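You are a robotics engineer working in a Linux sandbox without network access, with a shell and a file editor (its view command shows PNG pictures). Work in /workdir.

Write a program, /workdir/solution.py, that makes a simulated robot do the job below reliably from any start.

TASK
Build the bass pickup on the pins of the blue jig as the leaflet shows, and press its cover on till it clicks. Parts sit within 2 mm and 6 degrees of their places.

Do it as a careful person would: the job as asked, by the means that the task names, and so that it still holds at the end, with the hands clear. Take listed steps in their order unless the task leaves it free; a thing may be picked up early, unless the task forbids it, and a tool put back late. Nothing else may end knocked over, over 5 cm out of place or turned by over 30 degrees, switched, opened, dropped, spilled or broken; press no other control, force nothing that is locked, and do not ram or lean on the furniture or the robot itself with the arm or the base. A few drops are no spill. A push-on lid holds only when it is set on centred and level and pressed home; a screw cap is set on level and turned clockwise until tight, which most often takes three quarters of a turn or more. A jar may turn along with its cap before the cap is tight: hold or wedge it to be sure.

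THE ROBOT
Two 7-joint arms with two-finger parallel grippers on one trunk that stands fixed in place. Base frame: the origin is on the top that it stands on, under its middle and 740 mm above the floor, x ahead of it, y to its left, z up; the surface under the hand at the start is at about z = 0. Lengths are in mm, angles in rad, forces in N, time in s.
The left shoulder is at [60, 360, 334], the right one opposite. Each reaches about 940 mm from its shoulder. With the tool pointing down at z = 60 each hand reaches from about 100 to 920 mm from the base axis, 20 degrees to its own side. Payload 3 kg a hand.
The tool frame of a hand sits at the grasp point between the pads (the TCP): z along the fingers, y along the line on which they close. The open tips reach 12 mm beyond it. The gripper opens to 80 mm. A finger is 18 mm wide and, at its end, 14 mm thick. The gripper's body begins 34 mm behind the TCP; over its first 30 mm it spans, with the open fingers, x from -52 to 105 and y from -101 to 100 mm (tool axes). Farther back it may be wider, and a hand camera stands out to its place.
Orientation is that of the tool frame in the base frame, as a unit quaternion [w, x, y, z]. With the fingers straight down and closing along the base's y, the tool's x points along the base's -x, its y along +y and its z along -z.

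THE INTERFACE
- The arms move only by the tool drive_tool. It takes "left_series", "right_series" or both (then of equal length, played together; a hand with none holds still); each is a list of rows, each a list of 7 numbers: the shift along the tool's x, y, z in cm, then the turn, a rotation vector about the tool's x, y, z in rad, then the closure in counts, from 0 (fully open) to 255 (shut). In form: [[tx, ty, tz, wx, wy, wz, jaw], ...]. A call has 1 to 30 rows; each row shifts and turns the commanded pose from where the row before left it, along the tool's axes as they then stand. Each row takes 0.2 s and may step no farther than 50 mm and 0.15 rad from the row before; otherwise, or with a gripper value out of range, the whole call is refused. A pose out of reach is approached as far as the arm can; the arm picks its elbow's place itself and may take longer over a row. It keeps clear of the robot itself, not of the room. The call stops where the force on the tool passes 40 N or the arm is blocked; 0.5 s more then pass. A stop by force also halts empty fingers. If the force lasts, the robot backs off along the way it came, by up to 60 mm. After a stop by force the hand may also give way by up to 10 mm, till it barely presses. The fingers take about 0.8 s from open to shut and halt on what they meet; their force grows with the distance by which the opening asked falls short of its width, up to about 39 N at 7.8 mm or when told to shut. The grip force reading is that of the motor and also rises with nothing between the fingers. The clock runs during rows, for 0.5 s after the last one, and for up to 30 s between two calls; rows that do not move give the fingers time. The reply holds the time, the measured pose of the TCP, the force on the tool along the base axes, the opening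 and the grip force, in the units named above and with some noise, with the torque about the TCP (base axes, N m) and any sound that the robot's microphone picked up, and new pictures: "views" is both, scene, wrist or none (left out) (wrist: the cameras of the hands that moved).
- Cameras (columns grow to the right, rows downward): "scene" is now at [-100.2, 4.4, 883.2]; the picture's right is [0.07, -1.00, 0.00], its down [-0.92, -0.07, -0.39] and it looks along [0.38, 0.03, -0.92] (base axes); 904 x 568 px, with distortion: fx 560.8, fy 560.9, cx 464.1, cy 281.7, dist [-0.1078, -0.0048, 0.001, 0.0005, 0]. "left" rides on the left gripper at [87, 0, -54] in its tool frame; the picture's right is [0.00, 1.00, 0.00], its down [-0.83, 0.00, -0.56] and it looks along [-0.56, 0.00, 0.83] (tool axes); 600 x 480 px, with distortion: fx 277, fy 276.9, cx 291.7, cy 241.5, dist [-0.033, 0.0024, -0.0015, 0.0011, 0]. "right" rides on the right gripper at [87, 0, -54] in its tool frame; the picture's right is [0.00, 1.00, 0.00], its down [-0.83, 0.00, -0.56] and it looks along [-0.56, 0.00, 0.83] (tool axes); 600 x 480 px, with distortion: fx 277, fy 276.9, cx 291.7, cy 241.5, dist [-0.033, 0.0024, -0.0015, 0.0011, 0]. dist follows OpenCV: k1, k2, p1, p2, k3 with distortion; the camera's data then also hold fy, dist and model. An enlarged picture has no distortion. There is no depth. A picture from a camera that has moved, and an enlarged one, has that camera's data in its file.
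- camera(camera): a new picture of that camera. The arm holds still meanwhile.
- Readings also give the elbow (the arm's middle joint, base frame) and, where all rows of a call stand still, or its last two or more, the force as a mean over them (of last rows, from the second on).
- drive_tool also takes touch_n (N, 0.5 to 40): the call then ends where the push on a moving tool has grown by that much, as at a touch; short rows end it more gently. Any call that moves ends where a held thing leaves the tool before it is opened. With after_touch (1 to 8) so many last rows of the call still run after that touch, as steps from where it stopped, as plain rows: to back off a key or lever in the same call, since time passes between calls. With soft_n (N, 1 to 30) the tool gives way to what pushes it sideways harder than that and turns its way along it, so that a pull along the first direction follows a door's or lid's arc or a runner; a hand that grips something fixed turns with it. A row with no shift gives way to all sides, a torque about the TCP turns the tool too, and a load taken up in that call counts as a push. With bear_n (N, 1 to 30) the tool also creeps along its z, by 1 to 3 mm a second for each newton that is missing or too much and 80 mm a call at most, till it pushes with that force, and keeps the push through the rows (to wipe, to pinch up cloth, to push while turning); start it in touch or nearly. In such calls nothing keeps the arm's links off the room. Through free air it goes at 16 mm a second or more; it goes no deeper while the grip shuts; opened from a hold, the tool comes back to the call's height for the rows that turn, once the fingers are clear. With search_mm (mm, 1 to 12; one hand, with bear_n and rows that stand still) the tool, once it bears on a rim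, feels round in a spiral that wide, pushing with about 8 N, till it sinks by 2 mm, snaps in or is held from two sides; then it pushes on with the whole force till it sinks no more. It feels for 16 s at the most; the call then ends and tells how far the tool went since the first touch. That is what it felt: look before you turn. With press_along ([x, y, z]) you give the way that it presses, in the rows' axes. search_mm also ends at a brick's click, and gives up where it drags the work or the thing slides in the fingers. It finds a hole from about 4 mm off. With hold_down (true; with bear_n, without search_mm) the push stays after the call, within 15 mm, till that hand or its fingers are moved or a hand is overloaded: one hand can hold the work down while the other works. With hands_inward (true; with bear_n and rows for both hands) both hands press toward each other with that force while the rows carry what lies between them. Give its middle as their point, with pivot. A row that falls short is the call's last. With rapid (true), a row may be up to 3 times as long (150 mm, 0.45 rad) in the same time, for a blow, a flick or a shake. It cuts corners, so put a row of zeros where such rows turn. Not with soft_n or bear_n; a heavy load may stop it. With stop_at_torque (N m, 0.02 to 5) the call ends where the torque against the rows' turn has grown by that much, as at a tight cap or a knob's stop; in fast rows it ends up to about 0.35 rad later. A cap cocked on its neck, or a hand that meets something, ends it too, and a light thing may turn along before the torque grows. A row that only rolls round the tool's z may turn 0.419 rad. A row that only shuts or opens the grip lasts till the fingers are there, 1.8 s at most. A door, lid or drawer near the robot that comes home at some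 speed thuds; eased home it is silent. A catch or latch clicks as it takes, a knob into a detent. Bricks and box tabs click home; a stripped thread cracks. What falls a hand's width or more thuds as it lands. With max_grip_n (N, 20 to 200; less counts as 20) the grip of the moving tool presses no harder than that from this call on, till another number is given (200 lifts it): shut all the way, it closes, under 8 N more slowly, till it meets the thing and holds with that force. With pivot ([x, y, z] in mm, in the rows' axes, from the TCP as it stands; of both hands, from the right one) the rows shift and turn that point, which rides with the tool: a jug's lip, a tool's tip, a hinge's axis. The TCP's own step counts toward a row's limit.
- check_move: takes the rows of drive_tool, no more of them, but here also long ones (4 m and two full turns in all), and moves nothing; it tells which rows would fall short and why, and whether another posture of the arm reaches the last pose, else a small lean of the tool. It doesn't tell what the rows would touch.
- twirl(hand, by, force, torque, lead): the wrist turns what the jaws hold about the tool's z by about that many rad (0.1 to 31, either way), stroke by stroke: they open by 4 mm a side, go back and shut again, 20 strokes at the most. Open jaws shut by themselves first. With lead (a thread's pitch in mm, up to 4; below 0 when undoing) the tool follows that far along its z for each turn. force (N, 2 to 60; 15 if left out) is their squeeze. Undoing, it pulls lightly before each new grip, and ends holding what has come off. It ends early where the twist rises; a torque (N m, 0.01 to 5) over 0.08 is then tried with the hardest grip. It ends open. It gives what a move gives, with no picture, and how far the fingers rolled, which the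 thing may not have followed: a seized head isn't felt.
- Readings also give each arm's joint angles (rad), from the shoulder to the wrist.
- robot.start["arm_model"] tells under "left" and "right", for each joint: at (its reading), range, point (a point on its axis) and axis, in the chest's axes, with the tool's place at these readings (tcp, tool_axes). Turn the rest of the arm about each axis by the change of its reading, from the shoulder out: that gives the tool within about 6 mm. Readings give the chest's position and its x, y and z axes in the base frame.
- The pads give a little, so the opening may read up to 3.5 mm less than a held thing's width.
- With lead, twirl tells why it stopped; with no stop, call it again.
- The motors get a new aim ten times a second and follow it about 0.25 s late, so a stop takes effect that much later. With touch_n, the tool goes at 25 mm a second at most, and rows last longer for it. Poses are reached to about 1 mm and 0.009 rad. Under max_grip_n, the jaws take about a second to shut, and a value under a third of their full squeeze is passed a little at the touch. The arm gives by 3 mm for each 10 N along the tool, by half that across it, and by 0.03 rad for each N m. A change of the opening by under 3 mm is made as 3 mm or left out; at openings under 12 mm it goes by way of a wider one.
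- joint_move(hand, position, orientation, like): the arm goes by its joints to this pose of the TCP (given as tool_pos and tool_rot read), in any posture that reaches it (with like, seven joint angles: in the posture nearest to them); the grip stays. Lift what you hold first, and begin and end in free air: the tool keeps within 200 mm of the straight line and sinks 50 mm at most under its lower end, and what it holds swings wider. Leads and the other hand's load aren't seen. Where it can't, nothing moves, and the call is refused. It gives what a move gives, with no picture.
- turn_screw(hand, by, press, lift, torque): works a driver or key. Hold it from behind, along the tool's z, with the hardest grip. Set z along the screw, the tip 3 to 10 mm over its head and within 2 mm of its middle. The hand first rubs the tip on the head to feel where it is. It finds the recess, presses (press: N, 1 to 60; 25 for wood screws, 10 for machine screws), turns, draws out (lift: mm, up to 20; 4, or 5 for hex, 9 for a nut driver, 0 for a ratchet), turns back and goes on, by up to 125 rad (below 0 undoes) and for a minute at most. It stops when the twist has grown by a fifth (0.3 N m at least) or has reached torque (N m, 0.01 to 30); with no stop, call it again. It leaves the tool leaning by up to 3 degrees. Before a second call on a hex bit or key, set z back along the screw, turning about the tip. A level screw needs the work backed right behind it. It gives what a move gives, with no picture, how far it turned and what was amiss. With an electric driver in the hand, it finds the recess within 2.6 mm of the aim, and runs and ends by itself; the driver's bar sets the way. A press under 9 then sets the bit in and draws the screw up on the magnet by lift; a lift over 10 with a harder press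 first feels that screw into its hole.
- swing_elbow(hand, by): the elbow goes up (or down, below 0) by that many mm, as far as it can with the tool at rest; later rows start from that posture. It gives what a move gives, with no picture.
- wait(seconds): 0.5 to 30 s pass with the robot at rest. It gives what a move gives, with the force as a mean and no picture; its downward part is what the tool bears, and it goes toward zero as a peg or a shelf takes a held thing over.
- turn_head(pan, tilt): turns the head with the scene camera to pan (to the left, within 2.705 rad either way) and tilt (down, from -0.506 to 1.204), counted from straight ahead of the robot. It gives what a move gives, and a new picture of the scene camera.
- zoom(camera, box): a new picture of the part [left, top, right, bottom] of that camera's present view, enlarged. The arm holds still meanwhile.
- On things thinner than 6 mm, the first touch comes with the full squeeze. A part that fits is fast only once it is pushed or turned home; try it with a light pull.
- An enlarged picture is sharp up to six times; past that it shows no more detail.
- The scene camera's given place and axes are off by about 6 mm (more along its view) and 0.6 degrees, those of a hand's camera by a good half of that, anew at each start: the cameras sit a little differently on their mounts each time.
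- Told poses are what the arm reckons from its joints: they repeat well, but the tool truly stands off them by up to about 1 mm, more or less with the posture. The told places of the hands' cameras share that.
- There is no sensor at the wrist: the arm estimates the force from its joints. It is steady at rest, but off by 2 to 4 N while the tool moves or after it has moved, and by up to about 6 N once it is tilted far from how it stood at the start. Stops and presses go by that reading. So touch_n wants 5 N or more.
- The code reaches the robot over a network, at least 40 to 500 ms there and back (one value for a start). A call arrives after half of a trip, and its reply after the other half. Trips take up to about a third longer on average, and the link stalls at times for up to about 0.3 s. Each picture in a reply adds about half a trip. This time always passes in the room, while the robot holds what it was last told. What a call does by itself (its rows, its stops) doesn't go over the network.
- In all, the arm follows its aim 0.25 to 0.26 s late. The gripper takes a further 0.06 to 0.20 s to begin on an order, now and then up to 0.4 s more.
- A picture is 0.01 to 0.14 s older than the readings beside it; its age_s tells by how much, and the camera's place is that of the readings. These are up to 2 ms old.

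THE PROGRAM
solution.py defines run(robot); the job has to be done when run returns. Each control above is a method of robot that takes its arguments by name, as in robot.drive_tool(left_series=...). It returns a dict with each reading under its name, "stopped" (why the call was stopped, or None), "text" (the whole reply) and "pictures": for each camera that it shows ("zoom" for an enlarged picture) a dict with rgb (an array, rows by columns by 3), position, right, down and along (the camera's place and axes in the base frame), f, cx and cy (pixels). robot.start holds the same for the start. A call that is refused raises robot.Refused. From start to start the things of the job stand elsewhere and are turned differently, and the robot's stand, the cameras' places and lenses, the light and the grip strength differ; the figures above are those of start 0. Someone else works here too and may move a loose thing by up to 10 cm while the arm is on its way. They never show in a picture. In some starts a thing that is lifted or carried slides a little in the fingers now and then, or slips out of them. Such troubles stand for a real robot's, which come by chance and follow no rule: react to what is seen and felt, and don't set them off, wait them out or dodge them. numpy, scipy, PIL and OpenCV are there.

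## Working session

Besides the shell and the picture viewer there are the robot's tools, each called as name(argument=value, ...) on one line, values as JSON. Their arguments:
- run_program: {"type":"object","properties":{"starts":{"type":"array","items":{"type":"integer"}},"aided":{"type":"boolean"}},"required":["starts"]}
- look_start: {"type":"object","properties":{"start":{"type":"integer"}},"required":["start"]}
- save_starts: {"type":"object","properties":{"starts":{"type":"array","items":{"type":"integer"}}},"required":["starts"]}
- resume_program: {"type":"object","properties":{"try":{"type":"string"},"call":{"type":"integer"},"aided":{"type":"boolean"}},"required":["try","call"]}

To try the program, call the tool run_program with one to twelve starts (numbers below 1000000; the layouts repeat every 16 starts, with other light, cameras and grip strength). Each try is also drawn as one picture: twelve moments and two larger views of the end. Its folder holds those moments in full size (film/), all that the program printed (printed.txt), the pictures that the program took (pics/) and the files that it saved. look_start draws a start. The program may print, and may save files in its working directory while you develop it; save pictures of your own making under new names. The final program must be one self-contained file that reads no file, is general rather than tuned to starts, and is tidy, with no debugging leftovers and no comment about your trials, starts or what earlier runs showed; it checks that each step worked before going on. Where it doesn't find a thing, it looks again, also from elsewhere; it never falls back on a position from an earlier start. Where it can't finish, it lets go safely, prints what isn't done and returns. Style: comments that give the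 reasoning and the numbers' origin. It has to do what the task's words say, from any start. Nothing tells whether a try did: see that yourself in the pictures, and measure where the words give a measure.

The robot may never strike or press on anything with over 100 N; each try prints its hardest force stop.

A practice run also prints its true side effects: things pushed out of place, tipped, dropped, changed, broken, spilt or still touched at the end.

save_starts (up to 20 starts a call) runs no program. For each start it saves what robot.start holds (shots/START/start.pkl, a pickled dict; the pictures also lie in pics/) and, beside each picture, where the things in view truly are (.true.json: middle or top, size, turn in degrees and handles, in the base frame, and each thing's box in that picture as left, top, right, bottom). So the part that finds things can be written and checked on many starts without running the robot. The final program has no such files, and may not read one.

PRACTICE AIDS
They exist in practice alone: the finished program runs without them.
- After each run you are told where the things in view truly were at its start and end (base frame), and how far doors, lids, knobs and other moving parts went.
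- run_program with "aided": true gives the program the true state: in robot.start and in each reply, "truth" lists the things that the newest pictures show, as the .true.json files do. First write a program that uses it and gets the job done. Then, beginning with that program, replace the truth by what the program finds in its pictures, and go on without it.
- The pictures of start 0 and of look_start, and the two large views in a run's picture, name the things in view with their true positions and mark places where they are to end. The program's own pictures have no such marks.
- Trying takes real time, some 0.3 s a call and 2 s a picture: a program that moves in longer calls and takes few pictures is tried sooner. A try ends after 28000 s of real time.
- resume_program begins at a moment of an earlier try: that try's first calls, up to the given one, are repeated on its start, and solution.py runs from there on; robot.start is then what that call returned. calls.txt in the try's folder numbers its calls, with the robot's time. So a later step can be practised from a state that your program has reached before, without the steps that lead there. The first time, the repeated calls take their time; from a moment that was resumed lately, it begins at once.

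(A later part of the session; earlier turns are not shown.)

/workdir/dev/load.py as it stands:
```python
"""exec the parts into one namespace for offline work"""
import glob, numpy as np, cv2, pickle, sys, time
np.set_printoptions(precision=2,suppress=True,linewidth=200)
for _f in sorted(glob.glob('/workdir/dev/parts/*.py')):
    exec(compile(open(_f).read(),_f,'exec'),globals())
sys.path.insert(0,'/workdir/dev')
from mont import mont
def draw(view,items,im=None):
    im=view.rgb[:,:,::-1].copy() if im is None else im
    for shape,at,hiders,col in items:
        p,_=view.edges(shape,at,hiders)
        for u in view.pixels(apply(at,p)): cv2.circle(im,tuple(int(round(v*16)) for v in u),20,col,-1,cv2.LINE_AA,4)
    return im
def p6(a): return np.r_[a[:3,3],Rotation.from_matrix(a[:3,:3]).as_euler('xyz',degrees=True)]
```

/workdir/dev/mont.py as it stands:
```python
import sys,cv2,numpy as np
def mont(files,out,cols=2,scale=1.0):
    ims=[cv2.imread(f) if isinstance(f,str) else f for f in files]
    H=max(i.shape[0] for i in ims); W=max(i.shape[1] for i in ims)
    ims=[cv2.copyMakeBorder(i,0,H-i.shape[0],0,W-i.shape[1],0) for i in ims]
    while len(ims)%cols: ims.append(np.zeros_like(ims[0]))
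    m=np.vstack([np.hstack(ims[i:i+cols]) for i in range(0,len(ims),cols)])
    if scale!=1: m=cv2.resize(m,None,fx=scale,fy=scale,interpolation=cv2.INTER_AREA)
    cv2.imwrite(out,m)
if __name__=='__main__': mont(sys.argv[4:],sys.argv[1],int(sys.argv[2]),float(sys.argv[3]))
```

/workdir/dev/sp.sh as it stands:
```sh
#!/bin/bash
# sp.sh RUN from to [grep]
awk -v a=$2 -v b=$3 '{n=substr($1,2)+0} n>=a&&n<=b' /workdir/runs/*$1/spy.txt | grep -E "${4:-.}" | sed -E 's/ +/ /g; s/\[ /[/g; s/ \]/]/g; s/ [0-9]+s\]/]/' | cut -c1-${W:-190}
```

```bash
cd /workdir && W=210 dev/sp.sh 043_start51 60 260 "PLAN|PERCH|fit examine|closed|took|drive|DROP" | head -50
```

```text
[60] fit examine spacer pic 60 sup 1.00 d [0.13 -0.2 0.33 0. 0.09 0.06] at [281.33 -224.9 0. -0.06 0.09 55.09]
[61] fit examine block pic 61 sup 0.99 d [1.61 -1.88 1.8 0.03 0.33 -0.21] at [201.1 -242.99 -0.19 0.06 -0.1 90.01]
[61] fit examine spacer pic 61 sup 0.96 d [-0.11 -0.52 -0.04 -0.01 0.03 0.03] at [378.88 -278.72 -0.27 -0.05 -0.02 79.9]
[61] PLAN spacer [281. -225.] seat left lean -0 yaw -125 open 14.8 cost 0.3 to [310. -57.] q [1.21 0.64 0. 1.91 -0. 0.58 -0.97] 0.5s
[64] drive {'touch_n': 8} off [0.21 0.18 0.5 0.01 0.19 -0.04] F [-0.1 0.7 0.3] T [-0.1 0.03 0.25] z 15.1
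[65] took spacer w 5.6 hold [-0.26 -0.18 15. 179.99 -0.19 0.04]
[71] DROP spacer at [305. -89. 76.]: [('e spacer', [344.0, -73.0, 18.0], -156, 82)]
[80] PERCHED []
[80] PLAN spacer [344. -78.] seat right lean -0 yaw 31 open 14.8 cost 1.0 to [310. -57.] q [0.77 0.27 0. 2.64 -0. 0.23 0.23] 0.3s
[83] fit examine spacer pic 83 sup 0.80 d [-0.07 0.45 -0.05 0.07 0. -0.96] at [342.48 -73.79 -0.02 0.12 0. 23.83]
[83] fit examine spacer pic 83 sup 0.80 d [-0.04 0.46 -0.05 0.07 0. -0.95] at [342.51 -73.78 -0.05 0.07 0. 23.84]
[83] fit examine spacer pic 83 sup 0.78 d [-4.81 -0.36 5.49 4.72 1.45 0.21] at [337.7 -77.13 24.41 4.84 23.95 25.08]
[83] fit examine spacer pic 83 sup 0.82 d [-0.7 -0.19 3.32 5.35 -2.87 -0.9] at [337.55 -77.25 24.91 4.86 24.29 25.15]
[84] fit examine coil pic 84 sup 1.00 d [0.54 -0.48 -0.24 0.06 -0.03 0.14] at [344.69 11.44 -0.08 0.1 -0.1 98.84]
[84] fit examine magnet pic 84 sup 0.89 d [-0.39 0.27 0.23 -0.09 0.01 -0.15] at [395.3 -126.55 0.25 -0.12 -0.03 26.27]
[84] fit examine pole pic 84 sup 0.84 d [0.39 0.2 0.18 0.01 0.01 -0.] at [387.83 -25.57 0.17 0.04 0.04 0.]
[84] PLAN spacer [342. -74.] seat right lean 0 yaw 24 open 14.8 cost 0.5 to [310. -57.] q [0.77 0.27 0.01 2.64 -0. 0.23 0.36] 0.3s
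[89] drive {'touch_n': 8} off [-0.37 0.32 0.08 0. -0.02 0.06] F [-3.6 -1.6 1.8] T [0.23 -0.47 -0.09] z 15.5
[92] PLAN spacer [378. -278.] seat left lean 0 yaw -100 open 14.8 cost 0.9 to [310. -57.] q [1.11 0.87 -0. 1.49 0. 0.79 -0.64] 0.6s
[100] fit examine spacer pic 100 sup 0.84 d [-0.62 -0.06 -0.06 -0. -0.01 0.07] at [378.09 -282.14 -0.29 -0.04 -0.05 79.94]
[100] fit examine spacer pic 100 sup 1.00 d [-0.1 0.28 0.28 0. 0.1 0.09] at [378.72 -278.5 0.28 0. 0.1 79.96]
[101] fit examine pole pic 101 sup 0.64 d [-0. 0.21 0.19 0.04 0.04 0.] at [329.3 -293.68 0.17 0.09 0.04 0.]
[101] fit examine pole pic 101 sup 0.86 d [-0.69 0.39 0.54 0.03 0.06 -0.] at [448.21 -270.13 0.55 0.08 0.07 0.]
[101] fit examine pole pic 101 sup 0.55 d [0.07 -0.04 0.01 -1.52 -0.02 -0.] at [384.01 -223.29 4.57 -0.84 89.95 168.8]
[101] PLAN spacer [379. -278.] seat left lean -0 yaw -100 open 14.8 cost 0.3 to [310. -57.] q [1.11 0.87 0. 1.48 -0. 0.79 -0.64] 0.7s
[106] drive {'touch_n': 8} off [-0.29 0.23 0.28 -0.08 0.18 -0.06] F [-0.7 0.8 -0.2] T [-0.18 -0.06 0.39] z 15.6
[107] took spacer w 5.6 hold [0.26 -0.15 15.32 -179.92 -0.18 0.06]
[114] drive {'touch_n': 12} off [0.14 -0.07 0.31 0.28 -0.08 -0.02] F [-0.4 0.9 -0.3] T [-0.25 -0.11 0.37] z 53.7
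[115] drive_tool left stopped in row 12 (left hand): TOUCH's line, as far along as the tool got F [-0.8, 1.2, 2.1] w 5.6
[115] drive {'touch_n': 12} off [-0.28 -0.44 -5.99 0.11 -0.57 0.14] F [-0.8 1.2 2.1] T [-0.14 -0.03 0.18] z 43.5
[119] drive {'touch_n': 12} off [0.41 0.09 1.14 -0.16 -0.28 0.14] F [-0.3 0.1 0.1] T [-0.07 -0.01 0.27] z 53.3
[120] drive_tool left stopped in row 12 (left hand): TOUCH's line, as far along as the tool got F [-1.0, 1.5, 4.3] w 5.6
[120] drive {'touch_n': 12} off [0.01 0.14 -5.46 -0.16 -0.44 0.14] F [-1. 1.5 4.3] T [-0.27 -0.02 0.11] z 43.4
[124] drive {'touch_n': 12} off [0.53 0.19 0.57 -0.33 -0.37 0.16] F [0.5 0. -0.3] T [-0.14 0.03 0.22] z 55.2
[125] drive {'touch_n': 12} off [0.11 -0.16 -3.13 0.08 -0.62 0.08] F [-1.5 2.3 8.2] T [-0.16 -0.11 0.22] z 42.4
[129] drive {'touch_n': 12} off [0.58 -0.56 0.52 0.03 -0.26 -0.04] F [-0.1 -0.1 0.6] T [-0.09 0.03 0.31] z 55.6
[130] drive {'touch_n': 12} off [0.12 -0.26 -3.39 0.11 -0.66 0.13] F [-2. 2. 6.6] T [-0.21 -0.09 0.31] z 43.0
[134] drive {'touch_n': 12} off [0.29 -0.74 0.33 0.06 -0.09 -0.01] F [0.2 0.2 0.8] T [-0.08 0. 0.33] z 56.0
[135] drive {'touch_n': 12} off [0.11 -0.69 -0.87 0.06 -0.09 -0.01] F [0. -0.8 0.9] T [0.06 -0.07 0.12] z 40.7
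[142] PLAN pole [388. -26.] carry left lean -0 yaw -171 open 17.4 cost 0.2 to [220. 104.] q [0.87 0.4 0. 2.36 0. 0.38 -2.12] 2.3s
[145] fit examine pole pic 145 sup 0.79 d [0.07 -0.02 0.5 -0. 0.01 0.] at [387.9 -25.59 0.66 0.04 0.05 0.]
[145] PLAN pole [388. -26.] carry left lean -0 yaw -171 open 17.4 cost 0.2 to [220. 104.] q [0.87 0.4 0. 2.36 0. 0.38 -2.12] 2.4s
[150] drive {'touch_n': 8} off [0.29 0.05 0.46 -0.21 -0.25 0.24] F [-0.2 0.1 -0.2] T [0.04 -0.15 0.33] z 20.2
[151] took pole w 8.2 hold [-0.25 -0.13 19.64 -179.72 0.04 8.6]
[155] drive_tool left stopped in row 13 (left hand): TOUCH's line, as far along as the tool got F [0.1, 0.6, 0.6] w 8.2
[155] drive {'touch_n': 8} off [-0.3 0.73 -1.46 0.18 0.22 -0.08] F [0.1 0.6 0.6] T [-0.08 0.01 0.31] z 20.4
[157] PLAN magnet [395. -127.] carry left lean 0 yaw -154 open 21.2 cost 0.5 to [220. 224.] q [0.97 0.57 -0. 2.05 0. 0.52 -1.72] 1.5s
[163] fit examine magnet pic 163 sup 0.87 d [-0.39 -0.01 -0.05 -0.01 -0.01 0.01] at [394.95 -126.73 0.21 -0.13 -0.04 26.28]
[163] PLAN magnet [395. -127.] carry left lean 0 yaw -154 open 21.2 cost 0.2 to [220. 224.] q [0.97 0.57 -0. 2.05 0. 0.52 -1.71] 1.6s
[168] drive {'touch_n': 8} off [0.16 -0.15 0.51 -0.09 -0.09 -0.07] F [0. 0.9 -0.3] T [-0.1 -0.04 0.17] z 15.2
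```

```bash
cd /workdir && cat dev/ov.py; W=210 dev/sp.sh 043_start5 60 150 "PLAN|PERCH|fit |closed|took|drive|DROP|SEAT" | head -40
```

```text
"""python3 dev/ov.py RUN out.png cols scale picnumbers... : overlays of the logged fits"""
exec(open('/workdir/dev/load.py').read())
import os
SH={s.name:s for s in COUNTS}; SH['fingers']=OpenFingers()
def rundir(r): return glob.glob('/workdir/runs/*%s'%r)[-1]
def fits(r): return pickle.load(open(rundir(r)+'/log.pkl','rb'))
def png(r,n):
    d=rundir(r); calls=[int(l.split()[0]) for l in open(d+'/calls.txt') if l.split()[-1]=='zoom']
    fs=sorted(glob.glob(d+'/pics/*_zoom.png'),key=lambda f:int(os.path.basename(f).split('_')[0]))
    return fs[calls.index(min(calls,key=lambda c:abs(c-n)))-len(calls)]
def view_of(r,e):
    rgb=cv2.imread(png(r,e['n']))[:,:,::-1]
    v=View(dict(rgb=rgb,f=e['f'],cx=e['c'][0],cy=e['c'][1]),e['pose']); v.tool=e['tool']; return v
if __name__=='__main__':
    r,out,cols,scale=sys.argv[1:5]; L=fits(r); fs=[]
    for n in map(int,sys.argv[5:]):
        es=[e for e in L if e['n']==abs(n)]
        im=cv2.imread(png(r,abs(n)))
        if n>0:
            for e in {e['shape']+str(e['guess'][:2,3].round(-1)):e for e in es}.values(): im=draw(view_of(r,e),[(SH[e['shape']],e['at'],e['hiders'],(0,0,255))],im)
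        cv2.putText(im,'%d %s'%(abs(n),' '.join('%s %.2f'%(e['shape'],e['sup']) for e in es)),(5,20),0,.6,(0,255,255),2)
        f='/tmp/ov%d.png'%len(fs); cv2.imwrite(f,im); fs.append(f)
    os.system('python3 /workdir/dev/mont.py %s %s %s %s'%(out,cols,scale,' '.join(fs)))
[65] DROP spacer at [356. -5. 83.]: [('e spacer', [344.0, -5.0, 32.0], -98, 89)]
[70] fit check_base baseplate pic 70 sup 0.87 d [0.11 -0.08 -0.06 0.13 0.2 0.18] at [339. -7.37 19.99 0.13 0.2 90.29]
[71] fit check_seat spacer pic 71 sup 0.42 d [-1.9 0.23 -0.18 -0.32 -3.99 0.18] at [359.73 -9.16 21.67 -0.2 -3.79 90.48]
[71] fit check_seat spacer pic 71 sup 0.66 d [-1.36 -1.68 3.45 29.09 1.34 0.43] at [361.64 -8.6 25.29 29.23 1.38 91.04]
[74] fit check_base baseplate pic 74 sup 0.83 d [-0.03 0.06 -0.12 0.21 0.11 -0.07] at [338.93 -7.41 19.88 0.21 0.11 90.23]
[75] fit check_seat spacer pic 75 sup 0.49 d [-0. -0.21 -2.65 0.1 1.34 -0.07] at [360.09 -7.33 19.05 0.31 1.46 90.16]
[75] fit check_seat spacer pic 75 sup 0.71 d [-2.8 -5.54 11.7 24.92 4.3 1.04] at [365.48 -10.08 33.38 25.21 4.05 92.17]
[75] SEAT spacer False [-2.8 -5.54 11.7 24.92 4.3 1.04]
[84] PERCHED [('spacer', array([367., -10., 37.]), '', '1.00')]
[84] PLAN spacer [367. -10.] seat right lean 4 yaw 92 open 14.8 cost 1.0 to [360. -7.] q [0.84 0.39 -0.07 2.21 0.33 0.95 -1.07] 0.4s
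[88] fit examine spacer pic 88 sup 0.77 d [-4.78 0.06 7.13 -2.73 5.47 -0.1] at [357.52 -13.36 40.17 22.73 9.08 92.82]
[88] fit examine spacer pic 88 sup 0.00 d [-0. 0. 0. 0. 0. 0.] at [374.14 -9.6 0. 0. 0. 92.17]
[88] fit examine spacer pic 88 sup 0.68 d [-1.88 -0.94 5.79 14.3 1.87 1.17] at [365.14 -13.6 25.79 14.33 1.7 90.56]
[88] fit examine spacer pic 88 sup 0.66 d [-0.92 -1.1 2.09 -2.57 1.37 0.4] at [366.63 -16.66 36.09 -2.57 1.38 92.54]
[89] fit examine cover pic 89 sup 0.85 d [-0.1 -0.45 -0.82 0.05 -0.1 -0.47] at [441.03 60.95 -0.34 0.13 -0. 153.34]
[89] PLAN spacer [359. -13.] seat right lean 9 yaw 93 open 14.8 cost 0.4 to [360. -7.] q [0.78 0.36 0.03 2.23 0.18 0.96 -0.92] 0.4s
[94] drive {'touch_n': 8} off [-0.34 -0.39 -0.35 0.07 0.11 0.02] F [0. -0.9 -2.] T [0.16 0.08 -0.05] z 54.5
[96] fitting the spacer: the fingers closed to 0.0 mm, which is not the spacer
[136] PERCHED [('spacer', array([342., -5., 29.]), '', '0.93')]
[136] PLAN spacer [342. -5.] seat left lean 2 yaw -101 open 12.5 cost 1.6 to [360. -7.] q [0.95 0.26 -0.04 2.54 -0.23 0.33 -0.64] 0.4s
[140] fit examine spacer pic 140 sup 0.78 d [10.22 -0.36 15.44 1.4 -9.81 -0.52] at [346.22 8.33 41.2 -3.05 -12.23 81.82]
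[140] fit examine spacer pic 140 sup 0.79 d [8.67 -1.19 15.33 -3.05 -11.31 -1.62] at [346.23 8.12 40.33 -2.93 -11.35 81.86]
[141] PLAN spacer [346. 7.] seat left lean 11 yaw -98 open 14.8 cost 0.7 to [360. -7.] q [0.81 0.23 0.11 2.46 -0.38 0.58 -0.47] 0.5s
[146] drive {'touch_n': 8} off [-0.72 -0.37 0.76 0.15 0.08 -0.02] F [0.1 -1.1 -0.6] T [0.11 0.04 -0.02] z 54.7
[148] fitting the spacer: the fingers closed to 0.0 mm, which is not the spacer
```

```bash
cd /workdir && export OMP_NUM_THREADS=1; python3 dev/ov.py 043_start51 pics/m1.png 2 0.8 83 -83 && python3 dev/ov.py 043_start5 pics/m2.png 3 0.6 75 88 140 -75 -88 -140
```

```text
(no output)
```

View /workdir/pics/m1.png

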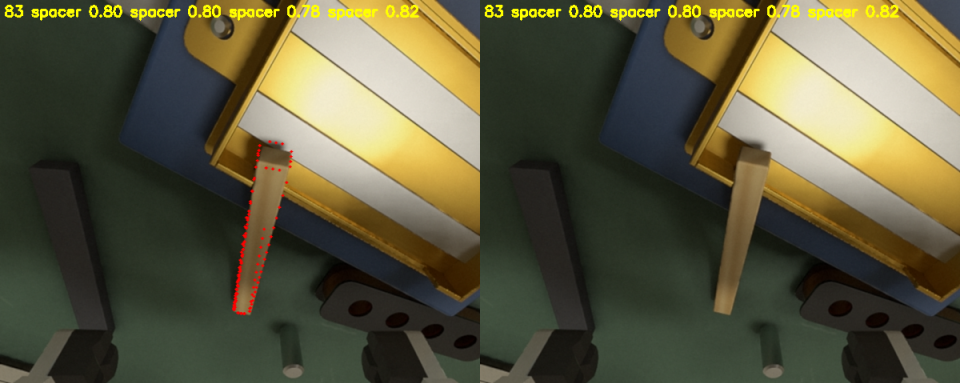

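View /workdir/pics/m2.png

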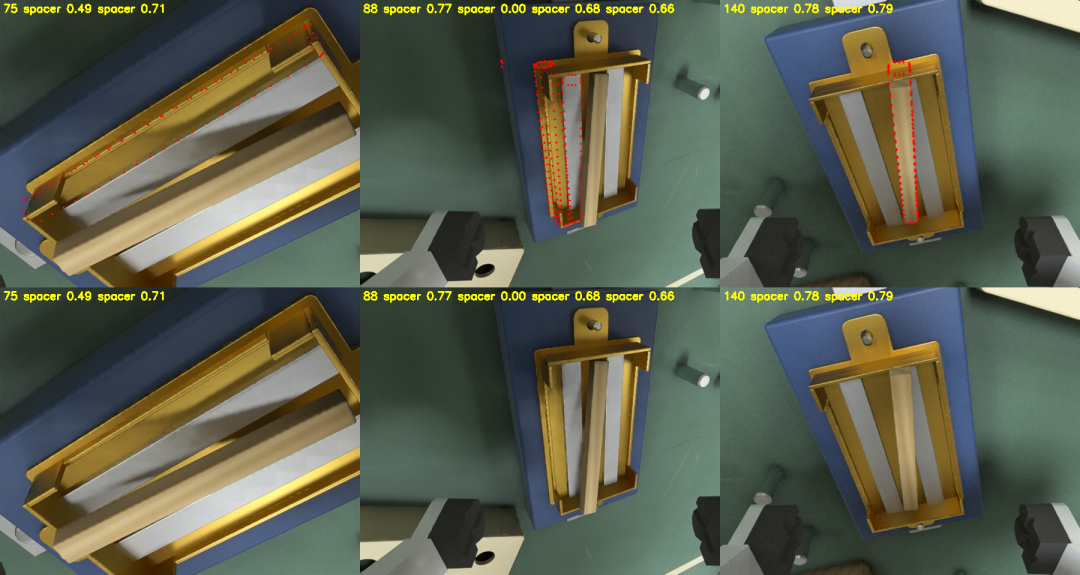

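```bash
cd /workdir && for f in runs/*/spy.txt; do grep -H -B40 "SLIP at" $f | grep -E "SLIP at|took|PLAN" | tail -50 | awk '/PLAN/{p=$0} /took/{t=$0} /SLIP/{print p; print $0}' ; done | sed -E 's/runs\///; s/\/spy.txt//; s/ +/ /g' | cut -c1-200 | grep -v "^$" | head -70
```

```text
020_start3-[108 159s] PLAN coil [345. 10.] seat left lean -0 yaw -82 open 30.6 cost 1.3 to [278. -58.] q [ 0.87 0.28 0. 2.59 -0. 0.26 -0.56] 0.1s
020_start3:[115 167s] SLIP at [341.9, 28.7, 57.7] [('wound coil', [343.0, 19.0, 7.0], -68.0, 0), ('steel pole piece', [388.0, -25.0, 12.0], 135.0, 0)]
030_start63-[266 330s] PLAN spacer [361. 45.] seat right lean -8 yaw 90 open 13.9 cost 1.2 to [361. 41.] q [ 1.19 0.27 -0.26 2.53 -0.19 0.12 -0.42] 0.4s
030_start63:[276 342s] SLIP at [364.2, 41.7, 82.5] [('brass baseplate', [340.0, 42.0, 27.0], -90.0, 0), ('maple spacer', [361.0, 43.0, 25.0], -90.0, 89), ('maple spacer', [395.0, 38.0, 19.0], 42.0, 15
031_start12-[310 537s] PLAN coil [317. -79.] seat left lean -0 yaw -75 open 31.7 cost 0.2 to [ 328. -308.] q [ 1.04 0.4 0. 2.35 -0. 0.39 -0.27] 0.4s
031_start12:[319 550s] SLIP at [316.4, -78.8, 62.3] [('wound coil', [318.0, -79.0, 7.0], -74.0, 0)]
031_start12-[762 1402s] PLAN pole [ 317. -143.] LYING carry right lean 51 yaw 93 open 17.4 cost 2.5 to [316. -88.] q [ 1.06 0.42 -0.1 2.4 -0.51 1.15 -0.25] 0.4s
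031_start12:[772 1415s] SLIP at [316.7, -132.5, 55.4] [('steel pole piece', [314.0, -142.0, 12.0], -4.0, 0)]
032_start64-[304 424s] PLAN pole [ 353. -159.] seat left lean -0 yaw -158 open 17.4 cost 0.2 to [328. -36.] q [ 1.06 0.55 0. 2.04 -0. 0.55 -1.69] 1.0s
032_start64:[313 434s] SLIP at [352.7, -159.0, 68.9] [('steel pole piece', [354.0, -158.0, 12.0], -111.0, 0)]
032_start69-[120 153s] PLAN magnet [ 385. -306.] seat left lean -0 yaw -134 open 21.2 cost 0.2 to [339. -8.] q [ 1.12 0.96 0. 1.31 -0. 0.87 -1.22] 0.5s
032_start69:[129 163s] SLIP at [384.8, -306.4, 55.9] [('ceramic bar magnet', [374.0, -296.0, 7.0], -134.0, 90)]
032_start74-[381 567s] PLAN pole [ 150. -258.] carry left lean -28 yaw -112 open 17.4 cost 2.5 to [268. 104.] q [ 0.8 0.57 0.59 2.21 0.04 0.06 -0.75] 2.5s
032_start74:[391 582s] SLIP at [193.8, -217.5, 73.1] [('steel pole piece', [163.0, -244.0, 5.0], 128.0, 90), ('pole block', [252.0, -192.0, 7.0], -90.0, 0)]
036_start70-[427 704s] PLAN pole [ 215. -697.] seat right lean -0 yaw -68 open 17.4 cost 0.6 to [ 327. -437.] q [-1.14 0.14 -0. 2.8 0. 0.2 0.04] 1.6s
036_start70:[439 723s] SLIP at [269.9, -633.5, 51.3] [('steel pole piece', [261.0, -636.0, 26.0], 164.0, 0), ('pole block', [252.0, -592.0, 7.0], -90.0, 0)]
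```

```bash
cd /workdir && for s in 87 90 91; do echo == $s; head -c 900 runs/043_start$s/printed.txt; done; W=200 dev/sp.sh 043_start87 40 200 "PLAN|PERCH|FIND|DROP" | head; W=200 dev/sp.sh 043_start90 40 200 "PLAN|PERCH|FIND|DROP" | head
```

```text
== 87
[42] DROP baseplate at [344.  -3.  82.]: []
[42] fitting the baseplate: the baseplate slipped out of the fingers
[80] fitting the baseplate: no loose baseplate is in sight
[115] not done: DEV no loose baseplate is in sight, and the steps after it
== 90
[45] DROP baseplate at [336. -12.  81.]: []
[45] fitting the baseplate: the baseplate slipped out of the fingers
[84] fitting the baseplate: no loose baseplate is in sight
[119] not done: DEV no loose baseplate is in sight, and the steps after it
== 91
[162] DROP coil at [352. 190.  71.]: [('und coil', [352.0, 190.0, 7.0], -89, 0)]
[162] fitting the coil: the coil slipped out of the fingers
[210] DROP coil at [280.  41.  93.]: [('und coil', [302.0, 43.0, 37.0], -90, 0), ('und coil', [280.0, 44.0, 38.0], -
[220] fitting the coil: the coil does not sit at its place
[273] fitting the coil: no grip fits the coil
[281] not done: DEV no grip fits the coil, and the steps after it
[42] DROP baseplate at [344. -3. 82.]: []
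[49] FIND {'block': 1, 'cover': 1, 'baseplate': 1, 'coil': 2, 'magnet': 1, 'spacer': 2, 'pole': 8} -> bl(248,-198|82) co(370,226|95) co(169,-69|93) ma(483,-243|82) sp(381,-175|87) sp(491,-128|80) po(3
[62] FIND {'baseplate': 1} -> 1.5s
[74] FIND {'baseplate': 1} -> 1.7s
[77] FIND {'baseplate': 1} -> 0.2s
[80] FIND {'baseplate': 1} -> 0.8s
[80] PERCHED []
[85] FIND {'block': 1, 'cover': 1, 'baseplate': 1, 'coil': 2, 'magnet': 1, 'spacer': 2, 'pole': 8} -> bl(248,-198|81) co(370,226|94) co(169,-69|92) ma(483,-243|82) sp(381,-175|89) sp(491,-128|80) po(3
[97] FIND {'baseplate': 1} -> 1.5s
[109] FIND {'baseplate': 1} -> 2.0s
[45] DROP baseplate at [336. -12. 81.]: []
[53] FIND {'block': 1, 'cover': 1, 'baseplate': 1, 'coil': 2, 'magnet': 1, 'spacer': 2, 'pole': 8} -> bl(252,-191|83) co(433,-73|93) co(341,180|99) co(441,115|98) ma(244,-386|86) sp(407,-221|85) sp(47
[66] FIND {'baseplate': 1} -> 1.5s
[78] FIND {'baseplate': 1} -> 1.9s
[81] FIND {'baseplate': 1} -> 0.6s
[84] FIND {'baseplate': 1} -> 0.1s
[84] PERCHED []
[89] FIND {'block': 1, 'cover': 1, 'baseplate': 1, 'coil': 2, 'magnet': 1, 'spacer': 2, 'pole': 8} -> bl(252,-191|83) co(433,-73|93) co(341,180|99) co(441,115|98) ma(244,-386|87) sp(407,-221|87) sp(47
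[101] FIND {'baseplate': 1} -> 1.5s
[113] FIND {'baseplate': 1} -> 1.5s
```

```bash
cd /workdir && export OMP_NUM_THREADS=1; python3 dev/ov.py 043_start87 pics/a.png 2 0.55 -45 -47 && python3 dev/ov.py 043_start90 pics/b.png 2 0.55 -49 -51 && python3 dev/ov.py 043_start91 pics/c.png 2 0.6 216 220 && python3 dev/mont.py pics/m.png 1 1 pics/a.png pics/b.png pics/c.png;  W=200 dev/sp.sh 043_start91 208 281 "PLAN|PERCH|fit check|SEAT|fit examine coil|drive"
```

```text
[215] fit check_base baseplate pic 215 sup 0.90 d [-0.2 0.11 -0.03 -0.18 0.11 -0.18] at [289.59 42.64 19.98 -0.18 0.11 89.85]
[216] fit check_seat coil pic 216 sup 0.32 d [0.08 0.52 1.04 -1.41 0.86 -0.4] at [276.83 42.77 30.78 -1.6 0.96 89.43]
[216] fit check_seat coil pic 216 sup 0.42 d [0.56 -0.98 3.8 -2.41 0.48 -0.34] at [278.33 43.25 33.54 -2.59 0.58 89.49]
[219] fit check_base baseplate pic 219 sup 0.88 d [0.2 -0.13 -0.12 -0.16 0.01 0.11] at [289.72 42.83 19.86 -0.16 0.01 89.96]
[220] fit check_seat coil pic 220 sup 0.60 d [-0.34 1.31 1.09 -4.85 0.86 -0.53] at [276.18 42.51 30.72 -5.01 0.85 89.39]
[220] fit check_seat coil pic 220 sup 0.74 d [-0.22 0.5 0.83 -9.15 0.66 -0.34] at [276.99 42.62 30.46 -9.31 0.63 89.56]
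[220] SEAT coil False [-0.22 0.5 0.83 -9.15 0.66 -0.34]
[229] PERCHED [('coil', array([276., 43., 37.]), '', '0.99')]
[229] PLAN coil [276. 43.] seat right lean -0 yaw -0 open 0.0 cost 0.8 to [274. 43.] q [1.08 0.2 -0. 2.54 0. 0.4 1.09] 0.1s
[233] fit examine coil pic 233 sup 0.71 d [-0.16 -2.19 -2.03 -4.75 -0.07 -0.05] at [278.48 43.43 28.81 -14.06 0.56 89.53]
[233] fit examine coil pic 233 sup 0.63 d [-0. 0.19 0.05 1.37 -1.37 1.15] at [273.77 43.81 29.54 -1.33 -1.33 90.76]
[233] fit examine coil pic 233 sup 0.53 d [0.65 -4.57 -3.3 -3.13 1.05 -0.61] at [272.13 43.25 27.92 7.48 1.14 89.12]
[233] fit examine coil pic 233 sup 0.99 d [-0.17 0.85 0.77 11.44 1.23 -0.99] at [275.06 43.57 40.87 120.32 0.38 89.59]
[233] fit examine coil pic 233 sup 0.99 d [-0.03 0.76 0.5 11.48 -0.06 -0.32] at [275.07 43.55 40.88 120.36 0.32 89.64]
[234] PLAN pole [192. 21.] carry right lean -0 yaw 45 open 17.4 cost 0.5 to [340. -112.] q [1.09 0.23 0.12 2.7 -0.12 0.22 0.54] 5.8s
[238] PLAN pole [192. 20.] carry right lean -0 yaw 45 open 17.4 cost 0.4 to [340. -112.] q [1.09 0.22 0.12 2.7 -0.12 0.22 0.54] 7.4s
[243] drive {'touch_n': 8} off [-0.18 -0.25 0.38 0.26 -0.02 0.19] F [-0.3 1. 2.3] T [-0.03 -0.08 0.09] z 19.7
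[249] drive_tool right stopped in row 13 (right hand): TOUCH's line, as far along as the tool got F [0.7, 2.2, 1.3] w 8.4
[249] drive {'touch_n': 8} off [-0.32 0.14 -0.98 0.04 -0.04 -0.15] F [0.7 2.2 1.3] T [-0.09 0.07 0.02] z 19.9
[251] PLAN pole [324. -35.] carry left lean -0 yaw -90 open 17.4 cost 1.4 to [340. 176.] q [0.99 0.35 0. 2.45 -0. 0.34 -0.59] 6.7s
[260] PLAN pole [324. -34.] carry left lean -0 yaw -90 open 15.9 cost 1.1 to [340. 176.] q [0.99 0.35 0. 2.46 0. 0.34 -0.59] 6.0s
[265] drive {'touch_n': 8} off [0.07 0.52 -0.2 -0. -0.16 -0.15] F [0.4 0.5 -2.1] T [-0.07 0.21 -0.01] z 20.5
[271] drive {'touch_n': 8} off [-0.47 0.13 -1.21 0.15 0.17 0.1] F [0.6 -1.6 -1.8] T [0.09 0.13 0.12] z 20.8
[281] PERCHED [('coil', array([281., 44., 38.]), 'L', '0.71')]
```

View /workdir/pics/m.png

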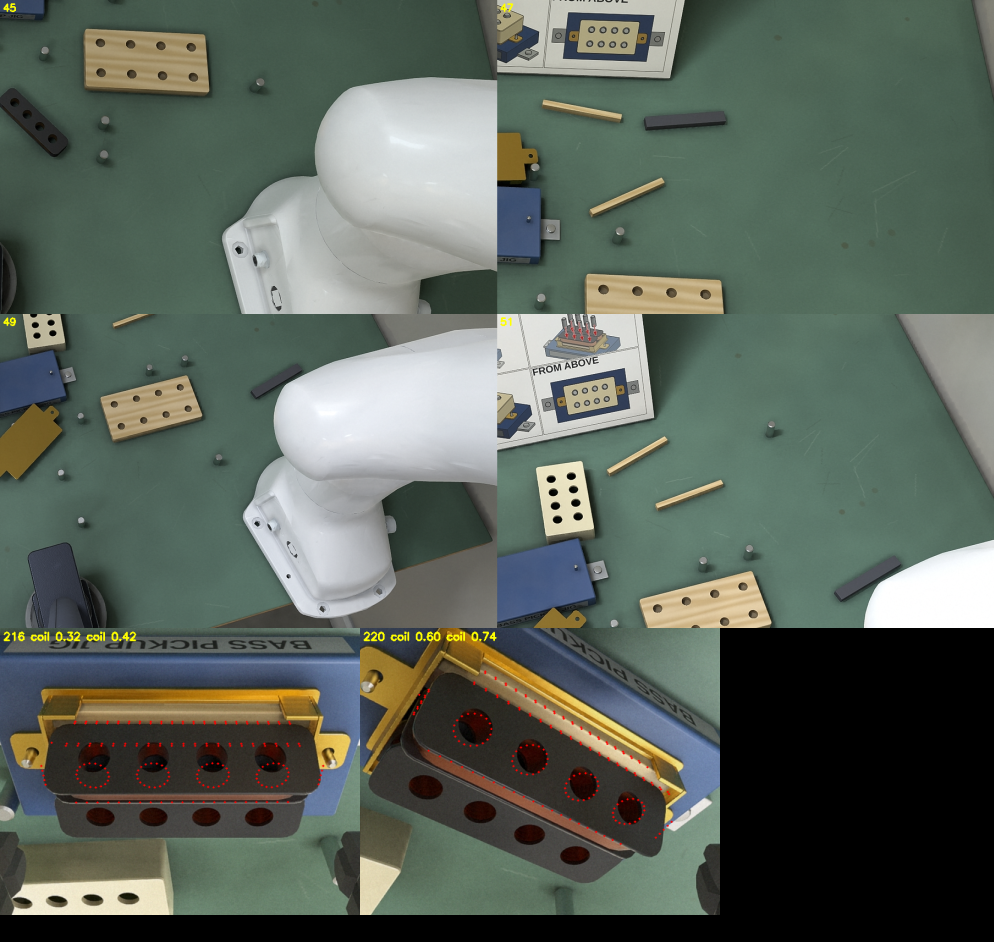

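```bash
cd /workdir && cp -r dev/parts /tmp/parts_v1 && cat dev/ed.py && cat dev/load.py | head -40 && grep -n "hiders" dev/parts/*.py | cut -c1-170
```

```text
P='/workdir/dev/parts/'
import glob
def sub(f,a,b):
    f=glob.glob(P+f+'*')[0] if not f.startswith('/') else f
    s=open(f).read(); assert s.count(a)==1,(f,a,s.count(a)); open(f,'w').write(s.replace(a,b))
"""exec the parts into one namespace for offline work"""
import glob, numpy as np, cv2, pickle, sys, time
np.set_printoptions(precision=2,suppress=True,linewidth=200)
for _f in sorted(glob.glob('/workdir/dev/parts/*.py')):
    exec(compile(open(_f).read(),_f,'exec'),globals())
sys.path.insert(0,'/workdir/dev')
from mont import mont
def draw(view,items,im=None):
    im=view.rgb[:,:,::-1].copy() if im is None else im
    for shape,at,hiders,col in items:
        p,_=view.edges(shape,at,hiders)
        for u in view.pixels(apply(at,p)): cv2.circle(im,tuple(int(round(v*16)) for v in u),20,col,-1,cv2.LINE_AA,4)
    return im
def p6(a): return np.r_[a[:3,3],Rotation.from_matrix(a[:3,:3]).as_euler('xyz',degrees=True)]
dev/parts/30_sight.py:46:    def edges(self, shape, at, hiders):
dev/parts/30_sight.py:48:        shape's axes. hiders are the (pose, boxes) of whatever else may be in the way."""
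dev/parts/30_sight.py:52:        for place, boxes in hiders:
dev/parts/30_sight.py:57:def sweep(shape, guess, view, hiders, radius, turn):
dev/parts/30_sight.py:69:        points, along = view.edges(shape, at, hiders)
dev/parts/30_sight.py:89:def fit(shape, guess, doubt, views, hiders=(), reach=1.5):
dev/parts/30_sight.py:100:            points, along = view.edges(shape, at, hiders)
dev/parts/50_room.py:55:    def measure(self, view, hiders, radius, turn):
dev/parts/50_room.py:63:        guess = sweep(self.shape, self.at, view, hiders, radius, turn)
dev/parts/50_room.py:64:        at, self.support = fit(self.shape, guess, doubt, [view], hiders, reach)
dev/parts/50_room.py:168:    def hiders(self, *but):
dev/parts/55_survey.py:34:    where its sight line meets the table. spheres and hiders are the robot's parts in the way."""
dev/parts/55_survey.py:36:    def __init__(self, views, low, high, centre, spheres, hiders=()):
dev/parts/55_survey.py:37:        self.views, self.eye, self.low, self.hiders = views, views[0].eye, np.array(low), list(hiders)
dev/parts/55_survey.py:109:    def merit(self, thing, score, hiders):
dev/parts/55_survey.py:112:        found = thing.measure(view, hiders, 2 + thing.shape.size.max() / 12, 6 * DEG)
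dev/parts/55_survey.py:125:            hiders, hits = self.hiders + [(t.at, t.shape.boxes) for t in known + found], []
dev/parts/55_survey.py:132:                        tried.append((self.merit(thing, score, hiders), thing))
dev/parts/55_survey.py:143:        hiders = self.hiders + [(t.at, t.shape.boxes) for t in known]
dev/parts/55_survey.py:148:                    merit = self.merit(thing, score, hiders)
dev/parts/75_eyes.py:23:    def hiders(self, arm, view, *but):
dev/parts/75_eyes.py:24:        return self.room.hiders(*but) + [(view.tool, finger_boxes(arm.width))]
dev/parts/75_eyes.py:54:    def map(self, views, hiders=()):
dev/parts/75_eyes.py:56:        return Map(views, *TABLE, self.centre, np.vstack([MAST[MAST[:, 2] < 400], BASES, *arms]), hiders)
dev/parts/75_eyes.py:124:            if not jig.measure(view, self.hiders(arm, view, jig), radius, 3 * DEG):
dev/parts/75_eyes.py:155:        hiders, ways = self.hiders(arm, view, thing), [thing]
dev/parts/75_eyes.py:159:            found = [way for way in ways if way.measure(view, hiders, radius, 6 * DEG)]
dev/parts/75_eyes.py:176:                other.exact = other.measure(view, self.hiders(arm, view, other), 6, 3 * DEG)
dev/parts/75_eyes.py:182:        hiders = self.hiders(arm, view, thing)
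dev/parts/75_eyes.py:186:        at, support = fit(thing.shape, view.tool @ arm.hold, firm, [view], hiders, 1.2)
dev/parts/75_eyes.py:191:            slid = best_fit(thing.shape, guesses, loose, [view], hiders, 2.0)
dev/parts/75_eyes.py:202:        hiders = self.hiders(arm, view, base, *but)
dev/parts/75_eyes.py:203:        guess = sweep(base.shape, level(base.at), view, hiders, 3, DEG)
dev/parts/75_eyes.py:204:        at, support = fit(base.shape, guess, (3, 3, 0.7, 0.2, 0.2, 2), [view], hiders, 0.8)
dev/parts/75_eyes.py:224:            hiders = self.hiders(arm, view, thing)
dev/parts/75_eyes.py:225:            at, support = fit(thing.shape, goal, doubt, [view], hiders, 1.2)
dev/parts/75_eyes.py:227:                raised = best_fit(thing.shape, [goal @ way for way in caught], 2 * doubt, [view], hiders, 2.0)
```

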